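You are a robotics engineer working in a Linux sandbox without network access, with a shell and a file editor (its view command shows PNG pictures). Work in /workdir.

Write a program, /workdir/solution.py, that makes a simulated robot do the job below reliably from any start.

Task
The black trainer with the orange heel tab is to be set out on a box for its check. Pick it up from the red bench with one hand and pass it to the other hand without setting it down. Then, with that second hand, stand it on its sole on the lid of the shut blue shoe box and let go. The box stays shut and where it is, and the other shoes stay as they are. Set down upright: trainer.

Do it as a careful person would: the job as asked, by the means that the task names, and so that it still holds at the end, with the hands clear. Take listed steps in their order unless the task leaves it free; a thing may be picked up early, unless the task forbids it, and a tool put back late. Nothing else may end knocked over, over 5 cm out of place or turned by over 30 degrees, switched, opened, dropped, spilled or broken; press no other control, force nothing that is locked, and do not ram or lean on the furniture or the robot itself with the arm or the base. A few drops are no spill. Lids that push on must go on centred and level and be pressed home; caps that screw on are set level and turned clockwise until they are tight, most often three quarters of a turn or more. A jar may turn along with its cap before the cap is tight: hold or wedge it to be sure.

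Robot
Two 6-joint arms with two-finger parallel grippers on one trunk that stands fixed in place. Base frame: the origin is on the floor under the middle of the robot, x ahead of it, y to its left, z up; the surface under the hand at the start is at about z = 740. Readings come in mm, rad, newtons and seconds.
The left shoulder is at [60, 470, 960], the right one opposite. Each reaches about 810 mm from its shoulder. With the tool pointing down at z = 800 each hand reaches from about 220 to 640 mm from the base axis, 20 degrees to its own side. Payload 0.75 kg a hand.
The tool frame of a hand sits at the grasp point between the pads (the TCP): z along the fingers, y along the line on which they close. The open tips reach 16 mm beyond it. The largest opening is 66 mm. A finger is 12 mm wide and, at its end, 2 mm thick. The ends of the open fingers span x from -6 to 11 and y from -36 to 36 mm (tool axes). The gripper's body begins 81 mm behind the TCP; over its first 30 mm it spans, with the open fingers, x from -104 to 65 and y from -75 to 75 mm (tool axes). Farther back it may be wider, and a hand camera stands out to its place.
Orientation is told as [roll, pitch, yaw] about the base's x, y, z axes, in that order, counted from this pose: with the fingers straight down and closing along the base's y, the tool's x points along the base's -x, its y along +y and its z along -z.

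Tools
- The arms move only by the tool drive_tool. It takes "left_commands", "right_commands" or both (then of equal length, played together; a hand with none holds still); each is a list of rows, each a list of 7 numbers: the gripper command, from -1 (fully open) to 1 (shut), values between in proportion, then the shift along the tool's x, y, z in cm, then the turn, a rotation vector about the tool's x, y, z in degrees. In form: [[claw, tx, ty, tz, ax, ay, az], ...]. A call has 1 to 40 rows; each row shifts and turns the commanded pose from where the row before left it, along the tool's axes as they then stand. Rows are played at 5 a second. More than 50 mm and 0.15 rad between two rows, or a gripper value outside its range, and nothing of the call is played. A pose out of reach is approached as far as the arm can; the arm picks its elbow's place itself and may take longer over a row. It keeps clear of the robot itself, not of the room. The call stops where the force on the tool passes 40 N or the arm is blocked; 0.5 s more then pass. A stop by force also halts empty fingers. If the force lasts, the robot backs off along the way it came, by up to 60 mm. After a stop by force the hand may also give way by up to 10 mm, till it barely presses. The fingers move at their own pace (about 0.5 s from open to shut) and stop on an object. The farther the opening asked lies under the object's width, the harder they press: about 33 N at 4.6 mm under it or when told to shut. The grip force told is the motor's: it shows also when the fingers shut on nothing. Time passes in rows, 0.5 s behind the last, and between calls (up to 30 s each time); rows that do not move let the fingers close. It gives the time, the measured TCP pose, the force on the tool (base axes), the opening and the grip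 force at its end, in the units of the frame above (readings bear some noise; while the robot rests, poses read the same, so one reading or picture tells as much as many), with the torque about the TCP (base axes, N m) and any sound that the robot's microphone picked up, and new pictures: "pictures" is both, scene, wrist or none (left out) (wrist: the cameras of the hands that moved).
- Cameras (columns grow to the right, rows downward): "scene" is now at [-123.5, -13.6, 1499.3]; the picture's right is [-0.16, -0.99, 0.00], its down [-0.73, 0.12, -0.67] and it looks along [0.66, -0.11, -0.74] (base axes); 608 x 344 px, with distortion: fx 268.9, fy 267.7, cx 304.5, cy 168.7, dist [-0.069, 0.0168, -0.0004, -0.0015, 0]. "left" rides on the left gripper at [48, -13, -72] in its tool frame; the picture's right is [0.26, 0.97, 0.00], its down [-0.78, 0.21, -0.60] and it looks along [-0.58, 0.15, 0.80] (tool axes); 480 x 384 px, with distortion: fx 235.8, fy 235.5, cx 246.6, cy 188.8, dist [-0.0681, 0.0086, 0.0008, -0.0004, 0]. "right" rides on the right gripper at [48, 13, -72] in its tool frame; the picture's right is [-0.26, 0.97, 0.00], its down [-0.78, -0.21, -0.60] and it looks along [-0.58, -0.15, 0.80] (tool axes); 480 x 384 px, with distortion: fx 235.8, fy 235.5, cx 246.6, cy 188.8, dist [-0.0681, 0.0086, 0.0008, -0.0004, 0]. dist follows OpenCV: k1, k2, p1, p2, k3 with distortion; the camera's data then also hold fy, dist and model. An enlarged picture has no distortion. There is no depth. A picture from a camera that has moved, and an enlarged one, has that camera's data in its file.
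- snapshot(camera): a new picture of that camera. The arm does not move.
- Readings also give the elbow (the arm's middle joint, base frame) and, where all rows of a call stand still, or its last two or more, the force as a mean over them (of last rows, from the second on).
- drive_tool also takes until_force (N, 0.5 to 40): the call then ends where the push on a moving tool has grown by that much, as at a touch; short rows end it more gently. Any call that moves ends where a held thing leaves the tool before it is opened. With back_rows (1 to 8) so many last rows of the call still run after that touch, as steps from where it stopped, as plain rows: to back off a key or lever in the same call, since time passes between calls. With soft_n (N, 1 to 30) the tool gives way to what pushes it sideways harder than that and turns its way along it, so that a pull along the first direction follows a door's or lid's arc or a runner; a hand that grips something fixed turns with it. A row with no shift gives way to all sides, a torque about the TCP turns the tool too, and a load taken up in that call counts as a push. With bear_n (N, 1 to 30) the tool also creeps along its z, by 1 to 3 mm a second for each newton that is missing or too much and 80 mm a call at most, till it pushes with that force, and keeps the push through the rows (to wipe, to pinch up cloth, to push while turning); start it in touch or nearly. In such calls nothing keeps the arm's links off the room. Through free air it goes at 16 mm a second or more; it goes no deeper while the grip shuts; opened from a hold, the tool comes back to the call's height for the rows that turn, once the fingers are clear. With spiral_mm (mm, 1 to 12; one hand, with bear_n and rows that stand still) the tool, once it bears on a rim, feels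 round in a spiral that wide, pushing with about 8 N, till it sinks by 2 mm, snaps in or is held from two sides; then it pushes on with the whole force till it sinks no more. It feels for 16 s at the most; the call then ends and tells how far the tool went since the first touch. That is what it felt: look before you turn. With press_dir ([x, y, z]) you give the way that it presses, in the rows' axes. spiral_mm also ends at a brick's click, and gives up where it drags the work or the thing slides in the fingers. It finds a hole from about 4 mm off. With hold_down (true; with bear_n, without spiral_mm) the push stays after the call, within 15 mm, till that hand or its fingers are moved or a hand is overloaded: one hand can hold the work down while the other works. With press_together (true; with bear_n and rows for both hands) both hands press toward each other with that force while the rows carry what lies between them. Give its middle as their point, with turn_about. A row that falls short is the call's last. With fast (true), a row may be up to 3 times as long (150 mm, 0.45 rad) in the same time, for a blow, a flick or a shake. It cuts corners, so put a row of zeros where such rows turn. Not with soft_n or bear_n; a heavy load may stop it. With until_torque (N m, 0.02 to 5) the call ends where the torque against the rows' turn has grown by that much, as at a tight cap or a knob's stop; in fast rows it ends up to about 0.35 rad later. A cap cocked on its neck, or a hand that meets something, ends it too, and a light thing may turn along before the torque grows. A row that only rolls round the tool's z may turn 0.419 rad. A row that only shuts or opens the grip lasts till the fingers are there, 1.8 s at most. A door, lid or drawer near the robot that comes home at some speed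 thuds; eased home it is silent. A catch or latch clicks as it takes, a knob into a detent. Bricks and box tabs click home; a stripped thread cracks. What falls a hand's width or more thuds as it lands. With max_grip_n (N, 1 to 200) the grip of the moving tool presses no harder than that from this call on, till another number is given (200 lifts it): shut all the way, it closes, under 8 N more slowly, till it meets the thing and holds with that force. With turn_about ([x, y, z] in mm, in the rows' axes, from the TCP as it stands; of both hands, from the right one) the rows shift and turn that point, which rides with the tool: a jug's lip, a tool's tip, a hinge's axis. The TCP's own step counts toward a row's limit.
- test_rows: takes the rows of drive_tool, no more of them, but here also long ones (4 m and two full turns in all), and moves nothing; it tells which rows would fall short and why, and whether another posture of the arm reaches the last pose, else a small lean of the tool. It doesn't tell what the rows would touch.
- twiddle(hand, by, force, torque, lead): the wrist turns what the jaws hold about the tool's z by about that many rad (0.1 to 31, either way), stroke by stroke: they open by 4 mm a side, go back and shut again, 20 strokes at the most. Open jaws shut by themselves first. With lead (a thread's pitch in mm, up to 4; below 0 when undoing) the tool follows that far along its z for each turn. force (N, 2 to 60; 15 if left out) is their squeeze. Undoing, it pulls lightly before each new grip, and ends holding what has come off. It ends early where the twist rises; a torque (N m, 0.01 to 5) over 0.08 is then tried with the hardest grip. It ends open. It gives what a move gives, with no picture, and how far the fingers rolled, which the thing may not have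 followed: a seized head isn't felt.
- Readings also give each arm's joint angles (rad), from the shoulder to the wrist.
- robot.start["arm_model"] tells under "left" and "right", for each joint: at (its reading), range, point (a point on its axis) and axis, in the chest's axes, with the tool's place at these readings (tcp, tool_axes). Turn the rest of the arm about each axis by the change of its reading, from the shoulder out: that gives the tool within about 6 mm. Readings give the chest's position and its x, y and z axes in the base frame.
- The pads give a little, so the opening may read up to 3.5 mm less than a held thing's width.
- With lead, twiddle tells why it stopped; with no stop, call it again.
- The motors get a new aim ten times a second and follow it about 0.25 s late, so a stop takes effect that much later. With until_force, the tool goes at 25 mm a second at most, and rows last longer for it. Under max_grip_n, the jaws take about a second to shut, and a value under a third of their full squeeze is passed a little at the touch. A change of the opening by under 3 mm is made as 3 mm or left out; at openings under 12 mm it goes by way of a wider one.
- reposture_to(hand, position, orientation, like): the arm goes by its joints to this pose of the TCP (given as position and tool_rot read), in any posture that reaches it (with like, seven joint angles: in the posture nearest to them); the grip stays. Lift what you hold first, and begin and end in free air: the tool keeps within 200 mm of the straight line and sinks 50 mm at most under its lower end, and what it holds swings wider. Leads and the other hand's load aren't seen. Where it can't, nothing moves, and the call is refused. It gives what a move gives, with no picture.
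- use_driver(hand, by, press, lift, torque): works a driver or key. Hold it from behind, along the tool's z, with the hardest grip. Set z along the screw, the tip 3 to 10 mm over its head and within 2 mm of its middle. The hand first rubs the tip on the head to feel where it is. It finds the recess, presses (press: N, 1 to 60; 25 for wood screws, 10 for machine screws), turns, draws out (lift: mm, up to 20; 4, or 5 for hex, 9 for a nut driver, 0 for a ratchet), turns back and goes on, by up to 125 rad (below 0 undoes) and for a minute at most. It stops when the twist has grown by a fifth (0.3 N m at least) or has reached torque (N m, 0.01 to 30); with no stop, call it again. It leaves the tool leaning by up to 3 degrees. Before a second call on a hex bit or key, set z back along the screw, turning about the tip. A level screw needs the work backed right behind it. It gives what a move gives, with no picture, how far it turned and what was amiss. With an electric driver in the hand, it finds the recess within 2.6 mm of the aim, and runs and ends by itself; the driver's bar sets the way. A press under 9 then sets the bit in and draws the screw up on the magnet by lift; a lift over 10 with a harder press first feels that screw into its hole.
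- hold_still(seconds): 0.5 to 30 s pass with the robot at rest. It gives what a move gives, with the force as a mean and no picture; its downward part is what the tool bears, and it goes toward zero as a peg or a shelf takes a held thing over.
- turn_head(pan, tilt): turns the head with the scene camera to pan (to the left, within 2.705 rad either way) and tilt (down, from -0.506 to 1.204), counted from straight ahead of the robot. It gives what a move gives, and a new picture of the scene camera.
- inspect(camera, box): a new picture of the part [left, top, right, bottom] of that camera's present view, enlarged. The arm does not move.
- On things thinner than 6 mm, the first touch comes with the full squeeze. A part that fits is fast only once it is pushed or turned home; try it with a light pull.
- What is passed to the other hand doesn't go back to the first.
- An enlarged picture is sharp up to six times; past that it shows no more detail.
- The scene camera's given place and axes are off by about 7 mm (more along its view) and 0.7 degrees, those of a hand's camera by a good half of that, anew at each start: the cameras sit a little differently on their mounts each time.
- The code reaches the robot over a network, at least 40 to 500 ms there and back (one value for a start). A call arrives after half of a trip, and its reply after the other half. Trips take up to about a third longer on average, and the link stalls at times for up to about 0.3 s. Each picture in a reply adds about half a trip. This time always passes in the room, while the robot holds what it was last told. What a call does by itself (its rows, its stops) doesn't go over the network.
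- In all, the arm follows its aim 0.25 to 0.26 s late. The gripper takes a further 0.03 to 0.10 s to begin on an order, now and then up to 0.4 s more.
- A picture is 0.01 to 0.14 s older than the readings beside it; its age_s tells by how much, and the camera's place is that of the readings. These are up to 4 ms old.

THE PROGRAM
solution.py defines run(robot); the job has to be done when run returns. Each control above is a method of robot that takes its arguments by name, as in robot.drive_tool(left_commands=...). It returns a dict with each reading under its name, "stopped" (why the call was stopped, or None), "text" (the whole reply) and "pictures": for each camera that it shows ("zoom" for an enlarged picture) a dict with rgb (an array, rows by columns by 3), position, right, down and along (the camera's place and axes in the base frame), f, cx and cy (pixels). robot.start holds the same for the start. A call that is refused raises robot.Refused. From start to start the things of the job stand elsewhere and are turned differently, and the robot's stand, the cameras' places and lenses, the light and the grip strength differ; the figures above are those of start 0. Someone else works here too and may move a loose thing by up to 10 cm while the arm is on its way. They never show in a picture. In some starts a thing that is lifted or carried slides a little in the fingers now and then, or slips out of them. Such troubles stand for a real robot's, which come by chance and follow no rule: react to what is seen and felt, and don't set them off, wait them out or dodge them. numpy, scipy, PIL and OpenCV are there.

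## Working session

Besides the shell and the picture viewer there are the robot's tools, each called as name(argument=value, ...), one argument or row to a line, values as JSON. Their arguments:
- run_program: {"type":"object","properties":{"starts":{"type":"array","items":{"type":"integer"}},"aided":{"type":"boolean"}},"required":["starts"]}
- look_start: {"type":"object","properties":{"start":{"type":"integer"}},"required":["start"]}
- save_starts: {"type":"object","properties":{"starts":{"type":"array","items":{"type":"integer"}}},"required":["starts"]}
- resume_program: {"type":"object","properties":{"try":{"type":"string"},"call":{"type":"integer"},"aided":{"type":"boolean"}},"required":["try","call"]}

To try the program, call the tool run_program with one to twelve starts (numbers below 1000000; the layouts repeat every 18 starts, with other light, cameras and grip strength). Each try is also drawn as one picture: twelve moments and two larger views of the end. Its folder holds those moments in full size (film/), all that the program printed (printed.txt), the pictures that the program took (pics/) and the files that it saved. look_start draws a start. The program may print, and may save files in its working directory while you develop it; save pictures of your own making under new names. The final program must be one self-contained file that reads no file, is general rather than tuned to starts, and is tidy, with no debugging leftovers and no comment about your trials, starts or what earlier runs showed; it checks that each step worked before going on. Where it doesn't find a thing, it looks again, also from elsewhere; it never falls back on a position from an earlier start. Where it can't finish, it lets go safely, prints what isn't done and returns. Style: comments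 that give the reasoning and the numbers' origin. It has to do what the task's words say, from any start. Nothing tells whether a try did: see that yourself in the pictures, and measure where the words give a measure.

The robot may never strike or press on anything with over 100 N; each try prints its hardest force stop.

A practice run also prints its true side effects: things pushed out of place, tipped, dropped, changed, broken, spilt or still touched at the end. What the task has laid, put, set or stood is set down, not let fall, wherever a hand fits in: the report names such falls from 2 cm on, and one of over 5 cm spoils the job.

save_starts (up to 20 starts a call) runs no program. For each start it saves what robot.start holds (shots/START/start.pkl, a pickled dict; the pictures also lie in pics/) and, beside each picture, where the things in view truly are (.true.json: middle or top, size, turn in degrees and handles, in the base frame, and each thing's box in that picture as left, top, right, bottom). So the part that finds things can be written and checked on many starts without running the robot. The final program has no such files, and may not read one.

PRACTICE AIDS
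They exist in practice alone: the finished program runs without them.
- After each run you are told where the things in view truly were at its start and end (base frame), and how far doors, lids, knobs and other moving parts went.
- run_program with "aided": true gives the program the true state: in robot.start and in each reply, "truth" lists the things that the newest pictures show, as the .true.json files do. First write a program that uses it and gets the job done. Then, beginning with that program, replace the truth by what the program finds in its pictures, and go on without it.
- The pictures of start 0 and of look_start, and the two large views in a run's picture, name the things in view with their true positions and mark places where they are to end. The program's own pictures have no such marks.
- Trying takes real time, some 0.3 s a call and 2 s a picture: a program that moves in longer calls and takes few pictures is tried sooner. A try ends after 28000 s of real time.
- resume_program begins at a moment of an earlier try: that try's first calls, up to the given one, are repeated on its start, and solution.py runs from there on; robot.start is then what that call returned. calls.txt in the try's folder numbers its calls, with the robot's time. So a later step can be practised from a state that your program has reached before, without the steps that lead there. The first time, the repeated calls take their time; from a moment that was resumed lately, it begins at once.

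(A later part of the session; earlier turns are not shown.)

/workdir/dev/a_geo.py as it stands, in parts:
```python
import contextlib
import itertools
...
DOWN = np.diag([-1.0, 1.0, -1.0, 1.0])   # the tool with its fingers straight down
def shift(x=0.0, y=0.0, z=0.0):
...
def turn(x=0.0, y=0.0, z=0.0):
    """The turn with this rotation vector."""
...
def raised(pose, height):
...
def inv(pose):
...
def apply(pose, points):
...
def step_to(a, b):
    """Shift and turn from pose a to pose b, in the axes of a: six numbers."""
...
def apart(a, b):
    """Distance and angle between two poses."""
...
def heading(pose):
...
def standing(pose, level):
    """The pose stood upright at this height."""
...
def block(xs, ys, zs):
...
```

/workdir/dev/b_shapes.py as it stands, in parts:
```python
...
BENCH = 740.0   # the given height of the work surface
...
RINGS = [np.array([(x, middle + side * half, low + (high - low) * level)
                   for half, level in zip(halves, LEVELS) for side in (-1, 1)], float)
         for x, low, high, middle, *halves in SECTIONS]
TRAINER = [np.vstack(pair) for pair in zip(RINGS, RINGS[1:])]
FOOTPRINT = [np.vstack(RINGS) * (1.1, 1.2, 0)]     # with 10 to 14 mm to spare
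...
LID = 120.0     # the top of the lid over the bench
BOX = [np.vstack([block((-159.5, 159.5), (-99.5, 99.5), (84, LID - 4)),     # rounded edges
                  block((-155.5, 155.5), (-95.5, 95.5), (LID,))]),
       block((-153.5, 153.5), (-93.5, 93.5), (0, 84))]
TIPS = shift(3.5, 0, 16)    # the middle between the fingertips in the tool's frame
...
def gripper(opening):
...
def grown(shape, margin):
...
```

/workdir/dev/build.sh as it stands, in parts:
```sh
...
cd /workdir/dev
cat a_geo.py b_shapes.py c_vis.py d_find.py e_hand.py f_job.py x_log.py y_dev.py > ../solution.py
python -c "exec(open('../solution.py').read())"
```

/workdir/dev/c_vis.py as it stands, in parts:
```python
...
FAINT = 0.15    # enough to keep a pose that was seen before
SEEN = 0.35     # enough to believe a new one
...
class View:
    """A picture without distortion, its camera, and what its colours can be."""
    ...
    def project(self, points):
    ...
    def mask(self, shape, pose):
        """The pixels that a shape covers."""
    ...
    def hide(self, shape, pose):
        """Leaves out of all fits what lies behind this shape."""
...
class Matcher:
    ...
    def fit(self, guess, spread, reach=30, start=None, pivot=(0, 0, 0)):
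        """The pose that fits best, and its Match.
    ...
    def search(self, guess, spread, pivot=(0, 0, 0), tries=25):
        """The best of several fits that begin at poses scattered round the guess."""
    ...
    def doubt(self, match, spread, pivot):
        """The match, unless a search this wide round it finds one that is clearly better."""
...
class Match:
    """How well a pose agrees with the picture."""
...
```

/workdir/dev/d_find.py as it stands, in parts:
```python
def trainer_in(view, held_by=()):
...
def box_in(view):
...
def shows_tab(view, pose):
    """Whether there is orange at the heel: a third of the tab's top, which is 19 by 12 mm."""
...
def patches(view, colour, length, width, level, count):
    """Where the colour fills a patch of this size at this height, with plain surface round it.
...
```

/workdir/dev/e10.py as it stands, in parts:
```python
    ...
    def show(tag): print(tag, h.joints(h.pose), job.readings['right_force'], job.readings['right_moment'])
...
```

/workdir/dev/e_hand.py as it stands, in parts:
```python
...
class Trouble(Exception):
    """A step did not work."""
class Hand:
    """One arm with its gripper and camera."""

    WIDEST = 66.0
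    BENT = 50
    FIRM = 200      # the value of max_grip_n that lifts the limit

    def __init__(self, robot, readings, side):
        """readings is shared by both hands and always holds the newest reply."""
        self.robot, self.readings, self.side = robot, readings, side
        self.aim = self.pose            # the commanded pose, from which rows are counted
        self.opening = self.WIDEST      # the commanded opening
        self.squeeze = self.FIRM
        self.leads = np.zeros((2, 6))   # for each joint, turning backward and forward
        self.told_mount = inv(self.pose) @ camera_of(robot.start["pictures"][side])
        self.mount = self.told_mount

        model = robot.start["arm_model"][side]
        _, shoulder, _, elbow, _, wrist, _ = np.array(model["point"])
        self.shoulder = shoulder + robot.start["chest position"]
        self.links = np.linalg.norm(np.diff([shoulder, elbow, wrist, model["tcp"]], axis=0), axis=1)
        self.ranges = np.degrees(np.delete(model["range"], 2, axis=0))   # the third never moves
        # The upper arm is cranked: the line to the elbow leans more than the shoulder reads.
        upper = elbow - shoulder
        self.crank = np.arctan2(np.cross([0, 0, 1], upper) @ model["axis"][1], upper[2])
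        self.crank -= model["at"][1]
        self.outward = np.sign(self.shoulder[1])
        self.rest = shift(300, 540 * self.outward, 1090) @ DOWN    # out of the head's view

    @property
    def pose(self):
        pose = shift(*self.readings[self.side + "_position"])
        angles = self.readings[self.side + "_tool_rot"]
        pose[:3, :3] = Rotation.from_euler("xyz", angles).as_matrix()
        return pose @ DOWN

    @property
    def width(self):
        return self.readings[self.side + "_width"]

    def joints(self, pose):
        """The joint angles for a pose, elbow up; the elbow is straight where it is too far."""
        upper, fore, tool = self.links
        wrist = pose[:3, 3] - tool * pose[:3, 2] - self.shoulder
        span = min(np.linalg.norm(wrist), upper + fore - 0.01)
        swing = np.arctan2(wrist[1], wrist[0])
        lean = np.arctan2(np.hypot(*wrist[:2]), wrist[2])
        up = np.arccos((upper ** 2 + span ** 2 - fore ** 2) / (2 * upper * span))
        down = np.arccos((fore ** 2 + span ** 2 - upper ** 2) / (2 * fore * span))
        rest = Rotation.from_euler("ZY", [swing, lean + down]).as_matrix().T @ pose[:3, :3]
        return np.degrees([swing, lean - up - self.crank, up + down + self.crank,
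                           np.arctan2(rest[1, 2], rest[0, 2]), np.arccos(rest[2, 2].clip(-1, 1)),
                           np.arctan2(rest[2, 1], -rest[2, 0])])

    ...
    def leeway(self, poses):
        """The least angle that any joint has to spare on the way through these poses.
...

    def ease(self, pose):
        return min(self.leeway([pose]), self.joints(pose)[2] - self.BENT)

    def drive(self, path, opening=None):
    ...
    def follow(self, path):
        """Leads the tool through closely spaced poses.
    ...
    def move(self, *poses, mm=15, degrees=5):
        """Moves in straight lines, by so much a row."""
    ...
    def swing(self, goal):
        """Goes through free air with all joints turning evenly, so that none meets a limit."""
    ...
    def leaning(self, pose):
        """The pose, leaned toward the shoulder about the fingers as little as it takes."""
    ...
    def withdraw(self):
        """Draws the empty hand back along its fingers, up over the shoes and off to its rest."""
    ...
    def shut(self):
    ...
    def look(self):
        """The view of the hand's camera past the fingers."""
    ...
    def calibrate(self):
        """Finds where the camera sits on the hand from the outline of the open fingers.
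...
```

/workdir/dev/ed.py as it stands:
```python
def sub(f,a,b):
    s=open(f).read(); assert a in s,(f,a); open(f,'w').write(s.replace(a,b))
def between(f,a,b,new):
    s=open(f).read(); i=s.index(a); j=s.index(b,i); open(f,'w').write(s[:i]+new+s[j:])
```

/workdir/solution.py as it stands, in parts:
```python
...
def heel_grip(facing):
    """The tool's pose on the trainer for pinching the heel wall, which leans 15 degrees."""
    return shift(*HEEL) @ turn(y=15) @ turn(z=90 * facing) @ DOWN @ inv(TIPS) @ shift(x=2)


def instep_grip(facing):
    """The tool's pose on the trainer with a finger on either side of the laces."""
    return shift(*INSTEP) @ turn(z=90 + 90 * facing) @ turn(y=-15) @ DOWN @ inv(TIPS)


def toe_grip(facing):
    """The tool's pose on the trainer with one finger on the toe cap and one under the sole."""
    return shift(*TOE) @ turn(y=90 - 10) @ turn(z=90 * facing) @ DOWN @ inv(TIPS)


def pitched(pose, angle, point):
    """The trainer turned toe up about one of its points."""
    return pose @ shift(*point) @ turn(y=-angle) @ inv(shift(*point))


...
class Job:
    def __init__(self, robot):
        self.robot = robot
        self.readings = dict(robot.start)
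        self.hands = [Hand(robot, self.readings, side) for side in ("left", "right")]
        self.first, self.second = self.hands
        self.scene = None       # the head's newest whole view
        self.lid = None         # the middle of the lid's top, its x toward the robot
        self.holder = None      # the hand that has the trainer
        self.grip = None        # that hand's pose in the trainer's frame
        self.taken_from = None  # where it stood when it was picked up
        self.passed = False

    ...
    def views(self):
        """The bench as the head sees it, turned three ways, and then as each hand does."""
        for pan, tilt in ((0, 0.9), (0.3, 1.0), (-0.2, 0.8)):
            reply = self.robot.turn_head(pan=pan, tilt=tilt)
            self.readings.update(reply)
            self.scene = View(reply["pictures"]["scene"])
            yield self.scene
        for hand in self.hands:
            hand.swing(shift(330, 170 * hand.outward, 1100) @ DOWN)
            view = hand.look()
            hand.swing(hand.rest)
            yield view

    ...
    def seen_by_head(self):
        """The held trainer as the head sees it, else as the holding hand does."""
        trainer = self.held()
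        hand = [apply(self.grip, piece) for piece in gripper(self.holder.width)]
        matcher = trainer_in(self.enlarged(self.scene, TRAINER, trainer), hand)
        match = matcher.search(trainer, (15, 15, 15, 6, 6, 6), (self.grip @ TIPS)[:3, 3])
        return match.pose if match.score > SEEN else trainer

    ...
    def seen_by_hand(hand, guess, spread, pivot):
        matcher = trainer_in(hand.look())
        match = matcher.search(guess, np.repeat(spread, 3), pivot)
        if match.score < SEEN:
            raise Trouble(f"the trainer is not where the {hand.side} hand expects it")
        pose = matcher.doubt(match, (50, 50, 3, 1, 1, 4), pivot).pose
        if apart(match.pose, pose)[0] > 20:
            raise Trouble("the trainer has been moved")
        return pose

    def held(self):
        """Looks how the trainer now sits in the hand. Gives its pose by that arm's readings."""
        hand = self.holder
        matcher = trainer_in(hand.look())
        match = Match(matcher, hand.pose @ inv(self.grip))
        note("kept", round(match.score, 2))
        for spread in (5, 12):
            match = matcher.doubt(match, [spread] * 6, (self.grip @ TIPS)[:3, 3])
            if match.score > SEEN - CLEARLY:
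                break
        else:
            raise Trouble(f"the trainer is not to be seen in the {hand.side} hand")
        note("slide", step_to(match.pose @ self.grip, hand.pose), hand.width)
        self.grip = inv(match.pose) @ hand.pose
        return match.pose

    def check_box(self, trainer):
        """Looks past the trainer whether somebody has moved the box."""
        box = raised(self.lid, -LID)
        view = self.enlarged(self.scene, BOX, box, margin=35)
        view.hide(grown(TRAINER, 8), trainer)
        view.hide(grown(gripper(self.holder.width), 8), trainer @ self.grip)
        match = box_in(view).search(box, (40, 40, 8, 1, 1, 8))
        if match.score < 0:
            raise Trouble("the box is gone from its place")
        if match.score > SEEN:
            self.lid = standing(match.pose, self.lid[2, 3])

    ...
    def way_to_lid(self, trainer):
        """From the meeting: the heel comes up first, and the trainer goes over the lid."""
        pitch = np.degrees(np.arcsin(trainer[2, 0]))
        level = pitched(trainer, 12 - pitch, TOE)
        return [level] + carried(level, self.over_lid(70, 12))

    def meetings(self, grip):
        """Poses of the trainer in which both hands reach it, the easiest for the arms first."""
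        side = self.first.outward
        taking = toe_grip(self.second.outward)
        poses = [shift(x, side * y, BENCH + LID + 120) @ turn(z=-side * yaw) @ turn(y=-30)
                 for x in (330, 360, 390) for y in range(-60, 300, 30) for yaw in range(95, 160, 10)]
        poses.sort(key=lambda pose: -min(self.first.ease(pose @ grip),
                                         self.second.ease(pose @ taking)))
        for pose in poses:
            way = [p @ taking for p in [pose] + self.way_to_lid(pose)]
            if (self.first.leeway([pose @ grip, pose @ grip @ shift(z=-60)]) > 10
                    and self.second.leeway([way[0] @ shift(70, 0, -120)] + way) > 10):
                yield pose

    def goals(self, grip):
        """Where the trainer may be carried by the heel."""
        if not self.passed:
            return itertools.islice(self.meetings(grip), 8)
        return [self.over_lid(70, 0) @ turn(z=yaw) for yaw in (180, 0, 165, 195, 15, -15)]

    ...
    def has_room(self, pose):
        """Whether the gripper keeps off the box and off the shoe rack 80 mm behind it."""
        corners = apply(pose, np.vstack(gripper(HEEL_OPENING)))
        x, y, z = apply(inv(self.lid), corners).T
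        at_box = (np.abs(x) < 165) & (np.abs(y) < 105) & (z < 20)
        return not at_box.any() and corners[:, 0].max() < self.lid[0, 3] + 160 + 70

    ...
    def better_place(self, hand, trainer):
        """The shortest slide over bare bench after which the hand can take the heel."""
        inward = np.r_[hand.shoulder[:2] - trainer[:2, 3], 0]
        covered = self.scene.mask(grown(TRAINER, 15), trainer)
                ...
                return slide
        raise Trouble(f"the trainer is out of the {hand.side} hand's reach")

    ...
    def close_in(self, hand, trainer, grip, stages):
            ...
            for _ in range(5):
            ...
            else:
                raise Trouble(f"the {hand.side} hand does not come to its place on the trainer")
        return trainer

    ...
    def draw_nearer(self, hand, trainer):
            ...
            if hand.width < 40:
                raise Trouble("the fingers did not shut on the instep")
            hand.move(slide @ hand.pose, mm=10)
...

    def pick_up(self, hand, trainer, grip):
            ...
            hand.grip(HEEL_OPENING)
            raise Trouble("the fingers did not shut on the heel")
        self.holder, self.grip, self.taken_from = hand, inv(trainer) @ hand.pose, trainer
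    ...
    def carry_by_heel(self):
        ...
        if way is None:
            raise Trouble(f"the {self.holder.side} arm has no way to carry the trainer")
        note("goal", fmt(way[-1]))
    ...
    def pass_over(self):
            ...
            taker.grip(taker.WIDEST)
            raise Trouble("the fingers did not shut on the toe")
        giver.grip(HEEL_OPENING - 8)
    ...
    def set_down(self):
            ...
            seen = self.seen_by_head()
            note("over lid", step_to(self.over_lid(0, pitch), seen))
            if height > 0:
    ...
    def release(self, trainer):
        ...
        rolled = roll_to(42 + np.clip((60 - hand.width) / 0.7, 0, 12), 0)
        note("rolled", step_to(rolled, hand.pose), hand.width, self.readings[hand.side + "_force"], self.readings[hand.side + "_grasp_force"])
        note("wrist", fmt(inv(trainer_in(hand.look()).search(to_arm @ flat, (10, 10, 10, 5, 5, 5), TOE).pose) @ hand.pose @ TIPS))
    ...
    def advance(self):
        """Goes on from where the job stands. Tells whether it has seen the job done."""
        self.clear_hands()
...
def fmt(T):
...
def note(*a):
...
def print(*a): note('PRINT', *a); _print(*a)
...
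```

```bash
cd /workdir/dev; cat > f_job.py <<'P'


# ---------------------------------------------------------------- the job
# The trainer is 80 to 98 mm wide and the fingers open to 66, which leaves three places to take
# it. Each is the point in the trainer's frame that the fingertips have between them.

HEEL = (-126.5, 3.5, 51)    # the heel wall, about 35 mm under the collar's rim
INSTEP = (-30, 3, 56)       # the lowest level at which the upper is narrower than the opening
TOE = (88, -2.5, 27.5)      # 50 mm thick from sole to cap, and far from a hand on the heel

MIDDLE = (0, 0, 45)
HEEL_EDGE = (-128, 0, 0)    # where the flat of the sole ends
HEEL_OPENING = 48           # keeps the inner finger off the tongue
ABOVE = shift(20, 0, -160)  # from a grip to where the hand's camera sees half of the trainer
TOE_UP = 12                 # with the heel down, this leaves 45 mm for a finger under the toe


def heel_grip(facing):
    """The tool's pose on the trainer for pinching the heel wall, which leans 15 degrees."""
    return shift(*HEEL) @ turn(y=15) @ turn(z=90 * facing) @ DOWN @ inv(TIPS) @ shift(x=2)


def instep_grip(facing):
    """The tool's pose on the trainer with a finger on either side of the laces."""
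    return shift(*INSTEP) @ turn(z=90 + 90 * facing) @ turn(y=-15) @ DOWN @ inv(TIPS)


def toe_grip(facing):
    """The tool's pose on the trainer with one finger on the toe cap and one under the sole."""
    return shift(*TOE) @ turn(y=90 - 10) @ turn(z=90 * facing) @ DOWN @ inv(TIPS)


def pitched(pose, angle, point):
    """The trainer turned toe up about one of its points."""
    return pose @ shift(*point) @ turn(y=-angle) @ inv(shift(*point))


def carried(a, b, about=0):
    """Poses of the trainer from a to b.

    Its middle goes straight, and it turns about the vertical the short way (about = 0) or the
    long way (about = 1).
    """
    ends = [pose @ shift(*MIDDLE) for pose in (a, b)]
    angles = np.array([Rotation.from_matrix(end[:3, :3]).as_euler("ZYX", True) for end in ends])
    change = (angles[1] - angles[0] + 180) % 360 - 180
    change[0] -= about * np.copysign(360, change[0])
    return [shift(*(ends[0][:3, 3] * (1 - t) + ends[1][:3, 3] * t))
            @ turn(z=yaw) @ turn(y=pitch) @ turn(x=roll) @ inv(shift(*MIDDLE))
            for t in np.linspace(0, 1, int(np.abs(change).max() / 15) + 2)[1:]
            for yaw, pitch, roll in [angles[0] + t * change]]


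class Job:
    """What is known of the room, how far the job has got, and the steps that take it on."""

    def __init__(self, robot):
        self.robot = robot
        self.readings = dict(robot.start)
        self.hands = [Hand(robot, self.readings, side) for side in ("left", "right")]
        self.first, self.second = self.hands
        self.scene = None       # the head's newest whole view
        self.lid = None         # the middle of the lid's top, its x toward the robot
        self.holder = None      # the hand that has the trainer
        self.grip = None        # that hand's pose in the trainer's frame
        self.taken_from = None  # where the trainer stood when it was picked up
        self.attempts = 0       # how often a hand has set out to pick it up
        self.passed = False

    @property
    def by_toe(self):
        return self.grip[0, 3] > 0

    # ---- looking

    def enlarged(self, view, shape, pose, margin=18):
        """A new, enlarged head picture round a shape. A hand's view is near enough as it is."""
        if view is not self.scene:
            return view
        pixels = view.project(apply(pose, np.vstack(shape)))
        size = view.value.shape[::-1]
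        low = np.clip(pixels.min(axis=0) - margin, 0, np.subtract(size, 40))
        high = np.clip(pixels.max(axis=0) + margin, low + 40, size)
        reply = self.robot.inspect(camera="scene", box=[int(edge) for edge in (*low, *high)])
        return View(reply["pictures"]["zoom"])

    def views(self):
        """The bench as the head sees it, turned three ways, and then as each hand does."""
        for pan, tilt in ((0, 0.9), (0.3, 1.0), (-0.2, 0.8)):
            reply = self.robot.turn_head(pan=pan, tilt=tilt)
            self.readings.update(reply)
            self.scene = View(reply["pictures"]["scene"])
            yield self.scene
        for hand in self.hands:
            hand.swing(shift(330, 170 * hand.outward, 1100) @ DOWN)
            view = hand.look()
            hand.swing(hand.rest)
            yield view

    def find_box(self, view):
        # Seen at a slant, lid and sides together make a patch some 75 mm larger than the lid.
        for place in patches(view, view.blue, 400, 270, BENCH + LID / 2, 2):
            match = max((box_in(view).fit(raised(place, BENCH) @ turn(z=angle),
                                          (30, 30, 8, 1, 1, 20))
                         for angle in range(0, 180, 30)), key=Match.worth)
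            matcher = box_in(self.enlarged(view, BOX, match.pose))
            match = matcher.search(match.pose, (15, 15, 8, 1, 1, 5), tries=5)
            if match.score > SEEN:
                return match.pose
        return None

    def find_trainer(self, view):
        """The dark thing on bench or lid that has the trainer's outline and the orange tab."""
        for level in (BENCH + LID, BENCH) if self.passed else (BENCH, BENCH + LID):
            for place in patches(view, view.dark, 280, 115, level + 40, 4):
                place = raised(place, level)
                close = self.enlarged(view, grown(TRAINER, 15), place)
                match = max((trainer_in(close).search(place @ turn(z=angle),
                                                      (20, 20, 8, 1, 1, 10), tries=6)
                             for angle in (0, 180)), key=Match.worth)
                if match.score > SEEN and shows_tab(close, match.pose):
                    return match.pose
        return None

    def survey(self):
        """Finds the box and the upright trainer, with both hands at rest. Gives the trainer."""
        trainer = box = None
        for view in self.views():
            trainer = self.find_trainer(view) if trainer is None else trainer
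            box = self.find_box(view) if box is None else box
            if trainer is not None and box is not None:
                self.lid = standing(box, box[2, 3] + LID) @ turn(z=180 * (box[0, 0] > 0))
                return trainer
        raise Trouble(f"the {'box' if box is None else 'upright trainer'} is not to be seen")

    def seen_by_head(self):
        """The held trainer as the head sees it, else as the holding hand does."""
        trainer = self.held()
        hand = [apply(self.grip, piece) for piece in gripper(self.holder.width)]
        matcher = trainer_in(self.enlarged(self.scene, TRAINER, trainer), hand)
        # The arm's readings are off by up to 6 degrees.
        match = matcher.search(trainer, (15, 15, 15, 6, 6, 6), (self.grip @ TIPS)[:3, 3])
        return match.pose if match.score > SEEN else trainer

    @staticmethod
    def seen_by_hand(hand, guess, spread, pivot, least):
        """The trainer's pose by the readings of a hand that is on its way to it."""
        matcher = trainer_in(hand.look())
        match = matcher.search(guess, np.repeat(spread, 3), pivot)
        note("seen", least, round(match.score, 2), match.count)
        if match.score < least:
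            raise Trouble(f"the trainer is not where the {hand.side} hand expects it")
        # Pushed along its length, the trainer would still fit the old pose with both sides.
        pose = matcher.doubt(match, (50, 50, 3, 1, 1, 4), pivot).pose
        if apart(match.pose, pose)[0] > 20:
            raise Trouble("the trainer has been moved")
        return pose

    def held(self):
        """Looks how the trainer now sits in the hand. Gives its pose by that arm's readings."""
        hand = self.holder
        matcher = trainer_in(hand.look())
        match = Match(matcher, hand.pose @ inv(self.grip))
        note("kept", round(match.score, 2))
        for spread in (5, 12):
            match = matcher.doubt(match, [spread] * 6, (self.grip @ TIPS)[:3, 3])
            if match.score > FAINT:
                break
        if match.score <= FAINT or hand.empty:
            raise Trouble(f"the trainer is not to be seen in the {hand.side} hand")
        note("slide", step_to(match.pose @ self.grip, hand.pose), hand.width)
        self.grip = inv(match.pose) @ hand.pose
        return match.pose

    def check_box(self, trainer):
        """Looks past the held trainer whether somebody has moved the box."""
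        box = raised(self.lid, -LID)
        view = self.enlarged(self.scene, BOX, box, margin=35)   # 35 px are 10 cm on the bench
        view.hide(grown(TRAINER, 8), trainer)
        view.hide(grown(gripper(self.holder.width), 8), trainer @ self.grip)
        match = box_in(view).search(box, (40, 40, 8, 1, 1, 8))
        if match.score < 0:
            raise Trouble("the box is gone from its place")
        if match.score > SEEN:
            self.lid = standing(match.pose, self.lid[2, 3])

    # ---- planning

    def over_lid(self, height, pitch):
        """The trainer along the lid with its toe to the robot and its heel this high."""
        return pitched(raised(self.lid, height), pitch, HEEL_EDGE)

    def way_to_lid(self, trainer):
        """From the meeting: the heel comes up first, and the trainer goes over the lid."""
        pitch = np.degrees(np.arcsin(trainer[2, 0]))
        level = pitched(trainer, TOE_UP - pitch, TOE)
        return [level] + carried(level, self.over_lid(70, TOE_UP))

    def meetings(self, grip):
        """Poses of the trainer in which both hands reach it, the easiest for the arms first.

        The toe points at the second arm and 30 degrees up, so that this hand comes from above.
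        With its middle 120 mm higher than the lid, the heel then clears the box by 55 mm.
        """
        side = self.first.outward
        taking = toe_grip(self.second.outward)
        poses = [shift(x, side * y, BENCH + LID + 120) @ turn(z=-side * yaw) @ turn(y=-30)
                 for x, y, yaw in block((330, 360, 390), range(-60, 300, 30), range(95, 160, 10))]
        poses.sort(key=lambda pose: -min(self.first.ease(pose @ grip),
                                         self.second.ease(pose @ taking)))
        for pose in poses:
            way = [p @ taking for p in [pose] + self.way_to_lid(pose)]
            # Ten degrees are kept in hand for what the cameras will correct.
            if (self.first.leeway([pose @ grip, pose @ grip @ shift(z=-60)]) > 10
                    and self.second.leeway([way[0] @ shift(70, 0, -120)] + way) > 10):
                yield pose

    def goals(self, grip):
        """Where the trainer may be carried by the heel.

        The second hand has the heel only if it lost the toe; it then goes straight to the lid.
        """
        if not self.passed:
            return itertools.islice(self.meetings(grip), 8)
        return [self.over_lid(70, 0) @ turn(z=yaw) for yaw in (180, 0, 165, 195, 15, -15)]

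    def way_by_heel(self, hand, trainer, grip):
        """Poses of the trainer to a goal, or None.

        Before it turns, it goes 60 mm higher than the box, back to x = 440, where it swings
        clear of the shoe rack, and as far toward the shoulder as the arm needs.
        """
        inward = hand.shoulder[:2] - trainer[:2, 3]
        rise = max(BENCH + LID + 60 - apply(trainer, np.vstack(RINGS))[:, 2].min(), 0)
        for goal in self.goals(grip):
            for pull, about in itertools.product((0, 40, 80, 120, 160), (0, 1)):
                back = inward * pull / np.linalg.norm(inward)
                back[0] = min(back[0], 440 - trainer[0, 3])
                lifted = shift(*back, rise) @ trainer
                way = [shift(*back / 3, max(rise - 60, 0)) @ trainer, lifted]
                way += carried(lifted, goal, about)
                if hand.leeway([pose @ grip for pose in [trainer] + way]) > 3:
                    return way
        return None

    def has_room(self, pose):
        """Whether the gripper keeps off the box and off the shoe rack 80 mm behind it."""
        corners = apply(pose, np.vstack(gripper(HEEL_OPENING)))
        x, y, z = apply(inv(self.lid), corners).T
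        at_box = (np.abs(x) < 165) & (np.abs(y) < 105) & (z < 20)
        return not at_box.any() and corners[:, 0].max() < self.lid[0, 3] + 160 + 70

    def grip_for_heel(self, hand, trainer):
        """The grip in which the hand can take and carry the trainer, or None.

        The hand may face either way. The way that keeps farther from the rack comes first;
        after every two attempts the other one does, which shows the camera another side.
        """
        grips = sorted((heel_grip(facing) for facing in (1, -1)), reverse=self.attempts % 4 > 1,
                       key=lambda grip: apply(trainer @ grip, np.vstack(gripper(0)))[:, 0].max())
        for grip in grips:
            above, on = hand.leaning(trainer @ grip @ ABOVE), hand.leaning(trainer @ grip)
            # With over 8 degrees of extra lean the inner finger would meet the tongue.
            if (apart(on, trainer @ grip)[1] < 8.5 and self.has_room(on)
                    and hand.leeway([above, on]) > 5
                    and self.way_by_heel(hand, trainer, inv(trainer) @ on)):
                return grip
        return None

    def better_place(self, hand, trainer):
        """The shortest slide over bare bench after which the hand can take the heel."""
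        inward = np.r_[hand.shoulder[:2] - trainer[:2, 3], 0]
        covered = self.scene.mask(grown(TRAINER, 15), trainer)
        for distance, angle in itertools.product(range(30, 200, 30),
                                                 sorted(range(-150, 181, 30), key=abs)):
            way = apply(turn(z=angle), inward / np.linalg.norm(inward))
            slide = shift(*way * (distance + 20))   # head and hand disagree by up to 20 mm
            needed = self.scene.mask(FOOTPRINT, slide @ trainer) > covered
            if (needed.any() and self.scene.red[needed].mean() > 0.95 and
                    self.grip_for_heel(hand, shift(*way * distance) @ trainer) is not None):
                return slide
        raise Trouble(f"the trainer is out of the {hand.side} hand's reach")

    # ---- steps

    def close_in(self, hand, trainer, grip, stages):
        """Leads the open hand to a grip by its own camera. Gives the trainer's pose.

        Each stage is an offset from the grip and the miss allowed there, in the tool's axes.
        The first look has to make up for the errors of head and arm; later ones only follow.
        """
        pivot = (grip @ TIPS)[:3, 3]
        trainer = self.seen_by_hand(hand, trainer, (20, 4), pivot, SEEN)
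        for offset, allowed in stages:
            for _ in range(5):
                hand.move(hand.leaning(trainer @ grip @ shift(*offset)), mm=8)
                trainer = self.seen_by_hand(hand, trainer, (6, 1.5), pivot, FAINT)
                miss = step_to(hand.leaning(trainer @ grip @ shift(*offset)), hand.pose)
                note("miss", offset, miss)
                if (np.abs(miss[:3]) < allowed).all():
                    break
            else:
                raise Trouble(f"the {hand.side} hand does not come to its place on the trainer")
        return trainer

    def carry(self, way, mm=25):
        self.holder.move(*[pose @ self.grip for pose in way], mm=mm, degrees=7)

    def draw_nearer(self, hand, trainer):
        """Slides the trainer over the bench by its instep, to where the hand reaches its heel."""
        slide = self.better_place(hand, trainer)
        note("draw", slide[:2, 3])
        grip = max((instep_grip(facing) for facing in (1, -1)), key=lambda grip: hand.leeway(
            [hand.leaning(trainer @ grip @ ABOVE), hand.leaning(trainer @ grip)]))
        hand.opening = hand.WIDEST
        hand.swing(hand.leaning(trainer @ grip @ ABOVE))
        self.close_in(hand, trainer, grip, [
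            ((0, 0, -90), (10, 10, 15)), ((0, 0, -40), (8, 4, 8)), ((0, 0, 0), (10, 8, 15))])
        hand.shut()
        note("instep", hand.width)
        try:
            if hand.width < 40:
                raise Trouble("the fingers did not shut on the instep")
            hand.move(slide @ hand.pose, mm=10)
        finally:
            hand.grip(hand.WIDEST)

    def pick_up(self, hand, trainer, grip):
        self.attempts += 1
        hand.opening = HEEL_OPENING
        hand.swing(hand.leaning(trainer @ grip @ ABOVE))
        # The aim has to be best 60 mm out, before the inner finger enters the collar.
        trainer = self.close_in(hand, trainer, grip, [
            ((0, 0, -95), (10, 10, 15)), ((-2, 0, -60), (3.5, 5, 8)),
            ((-2, 0, -32), (4.5, 6, 8)), ((0, 0, 0), (8, 9, 12))])
        hand.shut()
        note("heel", hand.width)
        if hand.empty or hand.width > 30:     # wall, padding and tab are about 20 mm thick
            hand.grip(HEEL_OPENING)
            raise Trouble("the fingers did not shut on the heel")
        self.holder, self.grip, self.taken_from = hand, inv(trainer) @ hand.pose, trainer
        self.carry([raised(trainer, 40)], mm=12)

    def carry_by_heel(self):
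        """Carries the trainer, as it has settled in the hand, to a goal. Gives that goal."""
        trainer = self.held()
        way = self.way_by_heel(self.holder, trainer, self.grip)
        if way is None:
            raise Trouble(f"the {self.holder.side} arm has no way to carry the trainer")
        note("goal", fmt(way[-1]))
        self.carry(way)
        return way[-1]

    def pass_over(self):
        giver, taker = self.first, self.second
        meeting = self.carry_by_heel()
        trainer = self.seen_by_head()
        # The arm sags under the load, which its readings do not tell.
        righted = meeting @ inv(trainer) @ giver.pose
        note("meeting", step_to(meeting, trainer))
        if apart(meeting, trainer)[1] > 6 and giver.leeway([giver.pose, righted]) > 3:
            giver.move(righted)
            trainer = self.seen_by_head()
            note("meeting", step_to(meeting, trainer))
        grip = toe_grip(taker.outward)
        taker.opening = taker.WIDEST
        # The hand's camera looks across the fingers at 37 degrees, so the hand comes in at a
        # slant to keep the toe in view. The open fingers have 8 mm to spare on either side.
        taker.swing(trainer @ grip @ shift(70, 0, -120))
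        trainer = self.close_in(taker, trainer, grip, [
            ((40, 0, -70), (8, 5, 10)), ((15, 0, -30), (5, 3, 8)), ((0, 0, 0), (5, 4, 5))])
        taker.shut()
        note("toe", taker.width)
        if not 30 < taker.width < 60:
            taker.grip(taker.WIDEST)
            raise Trouble("the fingers did not shut on the toe")
        giver.grip(HEEL_OPENING - 8)
        self.holder, self.grip, self.passed = taker, inv(trainer) @ taker.pose, True
        giver.withdraw()

    def set_down(self):
        """Lowers the trainer till its heel bears on the lid, and lets go.

        The head sees both trainer and box, so the error of its own place drops out.
        """
        hand = self.holder
        if self.by_toe:
            self.carry(self.way_to_lid(self.held()), mm=20)
        else:
            self.carry_by_heel()
        pitch = TOE_UP if self.by_toe else 0
        for height in (60, 25, -4):     # the soft arm takes up the last 4 mm
            seen = self.seen_by_head()
            note("over lid", step_to(self.over_lid(0, pitch), seen))
            if height > 0:
                self.check_box(seen)
            goal = self.over_lid(height, pitch)
            if not self.by_toe:
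                goal = goal @ turn(z=heading(inv(goal) @ seen))
            hand.move(goal @ inv(seen) @ hand.pose, mm=12)
        self.release(self.seen_by_head())

    def release(self, trainer):
        """Lets go of the trainer, whose heel is down.

        A finger under the toe would end up between sole and lid. So the hand, with a light
        grip, rolls up about the fingertip on the cap while it lowers the toe: the other finger
        slides forward into the gap under the upturned end of the sole.
        """
        hand = self.holder
        if not self.by_toe:
            hand.grip(HEEL_OPENING)
            self.holder = None
            return
        note("over lid", step_to(self.over_lid(0, 12), trainer))
        to_arm = hand.pose @ inv(trainer @ self.grip)   # from the head's frame to the readings'
        up = np.sign(self.grip[2, 1])
        tip = self.grip @ TIPS @ shift(y=up * hand.width / 2)
        dip = np.degrees(np.arcsin(-tip[2, 2]))
        note("tip", tip[:3, 3], dip)
        flat = standing(trainer @ shift(*HEEL_EDGE), self.lid[2, 3]) @ inv(shift(*HEEL_EDGE))
        spread = 60     # the toe pushes the fingers apart; at their stop it would jam
        hand.squeeze = 5

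        def roll_to(angle, height):
            pose = flat @ tip @ turn(x=up * (angle - dip)) @ inv(TIPS @ shift(y=up * spread / 2))
            hand.move(to_arm @ raised(pose, height), mm=5, degrees=4)
            note("roll", angle, hand.width)
            note("rolled", step_to(to_arm @ pose, hand.pose), hand.width, self.readings[hand.side + "_force"], self.readings[hand.side + "_grasp_force"]) if height == 0 else 0

        # At 42 degrees the lower fingertip is at x = 128, where the sole is 12 mm off the
        # ground. Each further degree spreads the fingers by 0.7 mm.
        roll_to(42, 9)
        roll_to(42 + np.clip((spread - hand.width) / 0.7, 0, 12), 0)
        note("wrist", fmt(inv(trainer_in(hand.look()).search(to_arm @ flat, (10, 10, 10, 5, 5, 5), TOE).pose) @ hand.pose @ TIPS))
        note("over lid", step_to(self.lid, trainer_in(self.enlarged(self.scene, TRAINER, flat)).search(flat, (10, 10, 10, 5, 5, 5)).pose))
        hand.grip(hand.WIDEST)
        self.holder = None
        hand.move(shift(*flat[:3, :3] @ (40, 0, 28)) @ hand.pose, mm=10)    # along the upturn

    def put_back(self):
        """Lowers a trainer that is still held onto the nearest safe place, and lets go."""
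        hand = self.holder
        place = self.over_lid(0, TOE_UP) if self.by_toe else self.taken_from
        with contextlib.suppress(Trouble):
            hand.swing(hand.leaning(raised(place, 100 if self.by_toe else 180) @ self.grip))
            self.carry([place], mm=12)
        self.release(hand.pose @ inv(self.grip))

    def clear_hands(self):
        """Sends each hand that holds nothing to its rest."""
        if self.holder and self.holder.empty:
            self.holder = None
        for hand in self.hands:
            if hand is not self.holder:
                hand.withdraw()

    def stands_on_lid(self, trainer):
        """Whether the whole width of the sole is on the lid, and all but its upturned end."""
        x, y, z = (inv(self.lid) @ trainer)[:3, 3]
        return abs(x) < 60 and abs(y) < 50 and abs(z) < 30

    def advance(self):
        """Goes on from where the job stands. Tells whether it has seen the job done."""
        self.clear_hands()
        if not self.holder:
            trainer = self.survey()
            if self.passed and self.stands_on_lid(trainer):
                return True
            if not self.passed:     # the hand on the side of the box is the second
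                on_left = trainer[1, 3] > self.lid[1, 3]
                self.first, self.second = self.hands if on_left else self.hands[::-1]
            hand = self.second if self.passed else self.first
            grip = self.grip_for_heel(hand, trainer)
            if grip is None:
                self.draw_nearer(hand, trainer)
                return False
            self.pick_up(hand, trainer, grip)
        if not self.passed:
            self.pass_over()
        self.set_down()
        return False


def run(robot):
    job = Job(robot)
    for hand in job.hands:
        with contextlib.suppress(Trouble):      # the mount as told is the next best
            hand.calibrate()
    for _ in range(16):     # two rounds do it where nothing goes wrong
        try:
            if job.advance():
                print("The trainer has been passed on and stands on the lid.")
                return
        except Trouble as trouble:
            print(f"Looking again: {trouble}.")
    with contextlib.suppress(Trouble):
        job.clear_hands()
        if job.holder:
            job.put_back()
            job.clear_hands()
    if not job.passed:
        print("Not done: the trainer has not been passed to the other hand.")
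    print("Not done: the trainer has not been seen to stand on the lid.")
P
python - <<'P'
from ed import *
sub('e_hand.py','''    def joints(self, pose):''','''    @property
    def empty(self):
        """Whether the fingers have shut on nothing."""
        return self.width < 3

    def joints(self, pose):''')
sub('e_hand.py','''    BENT = 50
''','''    BENT = 50       # at a straighter elbow, the joints' friction reads as nearly the 40 N limit
''')
sub('e_hand.py','''    def ease(self, pose):
''','''    def ease(self, pose):
        """The angle that the joints have to spare if the elbow is to stay well bent."""
''')
sub('a_geo.py','import contextlib','''"""Passes the black trainer from hand to hand and stands it on the lid of the blue box.

One hand pinches the heel wall and holds the trainer out. The other takes it by the toe, sets its
heel on the lid and rolls off the toe. Trainer and box are found by laying their outlines onto the
pictures. The arms' readings are some degrees off, so each grip is steered by that hand's camera
and the setting down by the head's. After any step that fails, the job goes on from what the
fingers feel and the cameras show.
"""

import contextlib''')
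P
cat > final.sh <<'P'
#!/bin/sh
cd /workdir/dev
cat a_geo.py b_shapes.py c_vis.py d_find.py e_hand.py f_job.py | grep -vE '^\s*note\(' | python -c "
import sys,re
s=sys.stdin.read()
s=re.sub(r'\n{4,}','\n\n\n',s)
s=re.sub(r'([^\n])\n\n(def |class |# -{20})',r'\1\n\n\n\2',s)
open('../solution.py','w').write(s.rstrip()+'\n')"
python -c "exec(open('../solution.py').read())"
awk 'length>100{print FILENAME": "FNR" too long"}' ../solution.py
python -m pyflakes ../solution.py 2>/dev/null; python -m pycodestyle --max-line-length=100 ../solution.py 2>/dev/null; wc -l ../solution.py
P
chmod +x final.sh; ./final.sh; ./build.sh
```

```text
1066 ../solution.py
```

run_program(
  starts=[66,76,77,78,79,80,81,82,83,84,85,86],
  aided=true,
)

```text
start 66: the program ran to its end; ended at 804 s after 646 calls; force stops 0; side effects: box/cap was pushed out of place; box was pushed out of place; box/cap is still touched; picture: runs/027_start66/film.png
truly, at the start (base frame, mm): orange-tabbed trainer middle [357.0, 158.0, 792.0], turned 24.0 degrees; box lid middle [460.0, -229.0, 842.0], turned 0.0 degrees; shoe box middle [460.0, -229.0, 798.0], turned 0.0 degrees
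truly, at the end (base frame, mm): orange-tabbed trainer middle [365.0, -604.0, 792.0], turned 103.0 degrees; box lid middle [299.0, -526.0, 972.0], turned -90.0 degrees; gym shoe middle [420.0, 369.0, 790.0], turned 0.0 degrees
Looking again: the box is not to be seen.
Looking again: the box is not to be seen.
Looking again: the box is not to be seen.
Looking again: the box is not to be seen.
Looking again: the box is not to be seen.
Looking again: the box is not to be seen.
Looking again: the box is not to be seen.
Looking again: the box is not to be seen.
Looking again: the box is not to be seen.
Looking again: the box is not to be seen.
Looking again: the box is not to be seen.
Looking again: the box is not to be seen.
Looking again: the box is not to be seen.
Looking again: the box is not to be seen.
Looking again: the box is not to be seen.
Not done: the trainer has not been seen to stand on the lid.

start 76: the program ran to its end; ended at 112 s after 69 calls; force stops 0; side effects: none; picture: runs/027_start76/film.png
truly, at the start (base frame, mm): orange-tabbed trainer middle [414.0, 309.0, 792.0], turned -102.0 degrees; box lid middle [410.0, -82.0, 842.0], turned 0.0 degrees; shoe box middle [410.0, -82.0, 798.0], turned 0.0 degrees
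truly, at the end (base frame, mm): orange-tabbed trainer middle [408.0, -84.0, 911.0], turned 180.0 degrees; box lid middle [410.0, -82.0, 842.0], turned 0.0 degrees; gym shoe middle [370.0, 516.0, 790.0], turned 0.0 degrees
The trainer has been passed on and stands on the lid.

start 77: the program ran to its end; ended at 130 s after 65 calls; force stops 0; side effects: none; picture: runs/027_start77/film.png
truly, at the start (base frame, mm): orange-tabbed trainer middle [362.0, 286.0, 792.0], turned -44.0 degrees; box lid middle [460.0, -12.0, 842.0], turned 0.0 degrees; shoe box middle [460.0, -12.0, 798.0], turned 0.0 degrees
truly, at the end (base frame, mm): orange-tabbed trainer middle [457.0, -9.0, 911.0], turned 179.0 degrees; box lid middle [460.0, -12.0, 842.0], turned 0.0 degrees; gym shoe middle [420.0, 586.0, 790.0], turned 0.0 degrees
The trainer has been passed on and stands on the lid.

start 78: the program ran to its end; ended at 116 s after 67 calls; force stops 0; side effects: none; picture: runs/027_start78/film.png
truly, at the start (base frame, mm): orange-tabbed trainer middle [395.0, 296.0, 792.0], turned -39.0 degrees; box lid middle [510.0, -61.0, 842.0], turned 0.0 degrees; shoe box middle [510.0, -61.0, 798.0], turned 0.0 degrees; gym shoe middle [470.0, 537.0, 790.0], turned 0.0 degrees
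truly, at the end (base frame, mm): orange-tabbed trainer middle [498.0, -63.0, 911.0], turned -179.0 degrees; box lid middle [510.0, -61.0, 842.0], turned 0.0 degrees; gym shoe middle [470.0, 537.0, 790.0], turned 0.0 degrees; scrubbing brush middle [437.0, -830.0, 782.0], turned -10.0 degrees
The trainer has been passed on and stands on the lid.

start 79: the program ran to its end; ended at 129 s after 68 calls; force stops 0; side effects: none; picture: runs/027_start79/film.png
truly, at the start (base frame, mm): orange-tabbed trainer middle [345.0, 154.0, 792.0], turned 110.0 degrees; box lid middle [403.0, -150.0, 842.0], turned 0.0 degrees; shoe box middle [403.0, -150.0, 798.0], turned 0.0 degrees; gym shoe middle [363.0, 448.0, 790.0], turned 0.0 degrees
truly, at the end (base frame, mm): orange-tabbed trainer middle [401.0, -153.0, 911.0], turned -178.0 degrees; box lid middle [404.0, -150.0, 842.0], turned 0.0 degrees; gym shoe middle [363.0, 448.0, 790.0], turned 0.0 degrees
The trainer has been passed on and stands on the lid.

start 80: the program ran to its end; ended at 110 s after 64 calls; force stops 0; side effects: none; picture: runs/027_start80/film.png
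truly, at the start (base frame, mm): orange-tabbed trainer middle [396.0, 370.0, 792.0], turned -155.0 degrees; box lid middle [460.0, -35.0, 842.0], turned 0.0 degrees; shoe box middle [460.0, -35.0, 798.0], turned 0.0 degrees; gym shoe middle [420.0, 563.0, 790.0], turned 0.0 degrees
truly, at the end (base frame, mm): orange-tabbed trainer middle [456.0, -32.0, 911.0], turned 179.0 degrees; box lid middle [460.0, -35.0, 842.0], turned 0.0 degrees; gym shoe middle [420.0, 563.0, 790.0], turned 0.0 degrees
The trainer has been passed on and stands on the lid.

start 81: the program ran to its end; ended at 147 s after 92 calls; force stops 0; side effects: none; picture: runs/027_start81/film.png
truly, at the start (base frame, mm): orange-tabbed trainer middle [451.0, 269.0, 792.0], turned -46.0 degrees; box lid middle [410.0, -69.0, 842.0], turned 0.0 degrees; shoe box middle [410.0, -69.0, 798.0], turned 0.0 degrees
truly, at the end (base frame, mm): orange-tabbed trainer middle [403.0, -71.0, 911.0], turned -179.0 degrees; box lid middle [410.0, -69.0, 842.0], turned 0.0 degrees; gym shoe middle [370.0, 529.0, 790.0], turned 0.0 degrees; scrubbing brush middle [337.0, -829.0, 782.0], turned -10.0 degrees
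The trainer has been passed on and stands on the lid.

start 82: the program ran to its end; ended at 151 s after 91 calls; force stops 0; side effects: none; picture: runs/027_start82/film.png
truly, at the start (base frame, mm): orange-tabbed trainer middle [392.0, 139.0, 792.0], turned 169.0 degrees; box lid middle [460.0, -289.0, 842.0], turned 0.0 degrees; shoe box middle [460.0, -289.0, 798.0], turned 0.0 degrees; gym shoe middle [420.0, 309.0, 790.0], turned 0.0 degrees
truly, at the end (base frame, mm): orange-tabbed trainer middle [465.0, -292.0, 911.0], turned -178.0 degrees; box lid middle [460.0, -289.0, 842.0], turned 0.0 degrees; gym shoe middle [420.0, 309.0, 790.0], turned 0.0 degrees; shoe box middle [460.0, -289.0, 798.0], turned 0.0 degrees; scrubbing brush middle [387.0, -829.0, 782.0], turned -10.0 degrees
Looking again: the trainer is not where the left hand expects it.
The trainer has been passed on and stands on the lid.

start 83: the program ran to its end; ended at 160 s after 76 calls; force stops 0; side effects: none; picture: runs/027_start83/film.png
truly, at the start (base frame, mm): orange-tabbed trainer middle [390.0, -12.0, 792.0], turned -86.0 degrees; box lid middle [510.0, -333.0, 842.0], turned 0.0 degrees; shoe box middle [510.0, -333.0, 798.0], turned 0.0 degrees; gym shoe middle [470.0, 265.0, 790.0], turned 0.0 degrees
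truly, at the end (base frame, mm): orange-tabbed trainer middle [510.0, -332.0, 911.0], turned -180.0 degrees; box lid middle [510.0, -333.0, 842.0], turned 0.0 degrees; shoe box middle [510.0, -333.0, 798.0], turned 0.0 degrees
Looking again: the trainer is not where the left hand expects it.
The trainer has been passed on and stands on the lid.

start 84: the program ran to its end; ended at 149 s after 71 calls; force stops 0; side effects: none; picture: runs/027_start84/film.png
truly, at the start (base frame, mm): orange-tabbed trainer middle [357.0, 158.0, 792.0], turned 24.0 degrees; box lid middle [460.0, -229.0, 842.0], turned 0.0 degrees; shoe box middle [460.0, -229.0, 798.0], turned 0.0 degrees; gym shoe middle [420.0, 369.0, 790.0], turned 0.0 degrees
truly, at the end (base frame, mm): orange-tabbed trainer middle [469.0, -230.0, 911.0], turned -179.0 degrees; box lid middle [461.0, -229.0, 842.0], turned 0.0 degrees; gym shoe middle [420.0, 369.0, 790.0], turned 0.0 degrees
Looking again: the trainer is not where the left hand expects it.
The trainer has been passed on and stands on the lid.

start 85: the program ran to its end; ended at 121 s after 62 calls; force stops 0; side effects: none; picture: runs/027_start85/film.png
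truly, at the start (base frame, mm): orange-tabbed trainer middle [468.0, 113.0, 792.0], turned 97.0 degrees; box lid middle [420.0, -200.0, 842.0], turned 0.0 degrees; shoe box middle [420.0, -200.0, 798.0], turned 0.0 degrees
truly, at the end (base frame, mm): orange-tabbed trainer middle [426.0, -197.0, 911.0], turned 179.0 degrees; box lid middle [420.0, -200.0, 842.0], turned 0.0 degrees; gym shoe middle [380.0, 398.0, 790.0], turned 0.0 degrees
The trainer has been passed on and stands on the lid.

start 86: the program ran to its end; ended at 108 s after 66 calls; force stops 0; side effects: none; picture: runs/027_start86/film.png
truly, at the start (base frame, mm): orange-tabbed trainer middle [421.0, 278.0, 792.0], turned 165.0 degrees; box lid middle [460.0, -42.0, 842.0], turned 0.0 degrees; shoe box middle [460.0, -42.0, 798.0], turned 0.0 degrees
truly, at the end (base frame, mm): orange-tabbed trainer middle [461.0, -38.0, 911.0], turned -180.0 degrees; box lid middle [460.0, -42.0, 842.0], turned 0.0 degrees; gym shoe middle [420.0, 556.0, 790.0], turned 0.0 degrees
The trainer has been passed on and stands on the lid.
```

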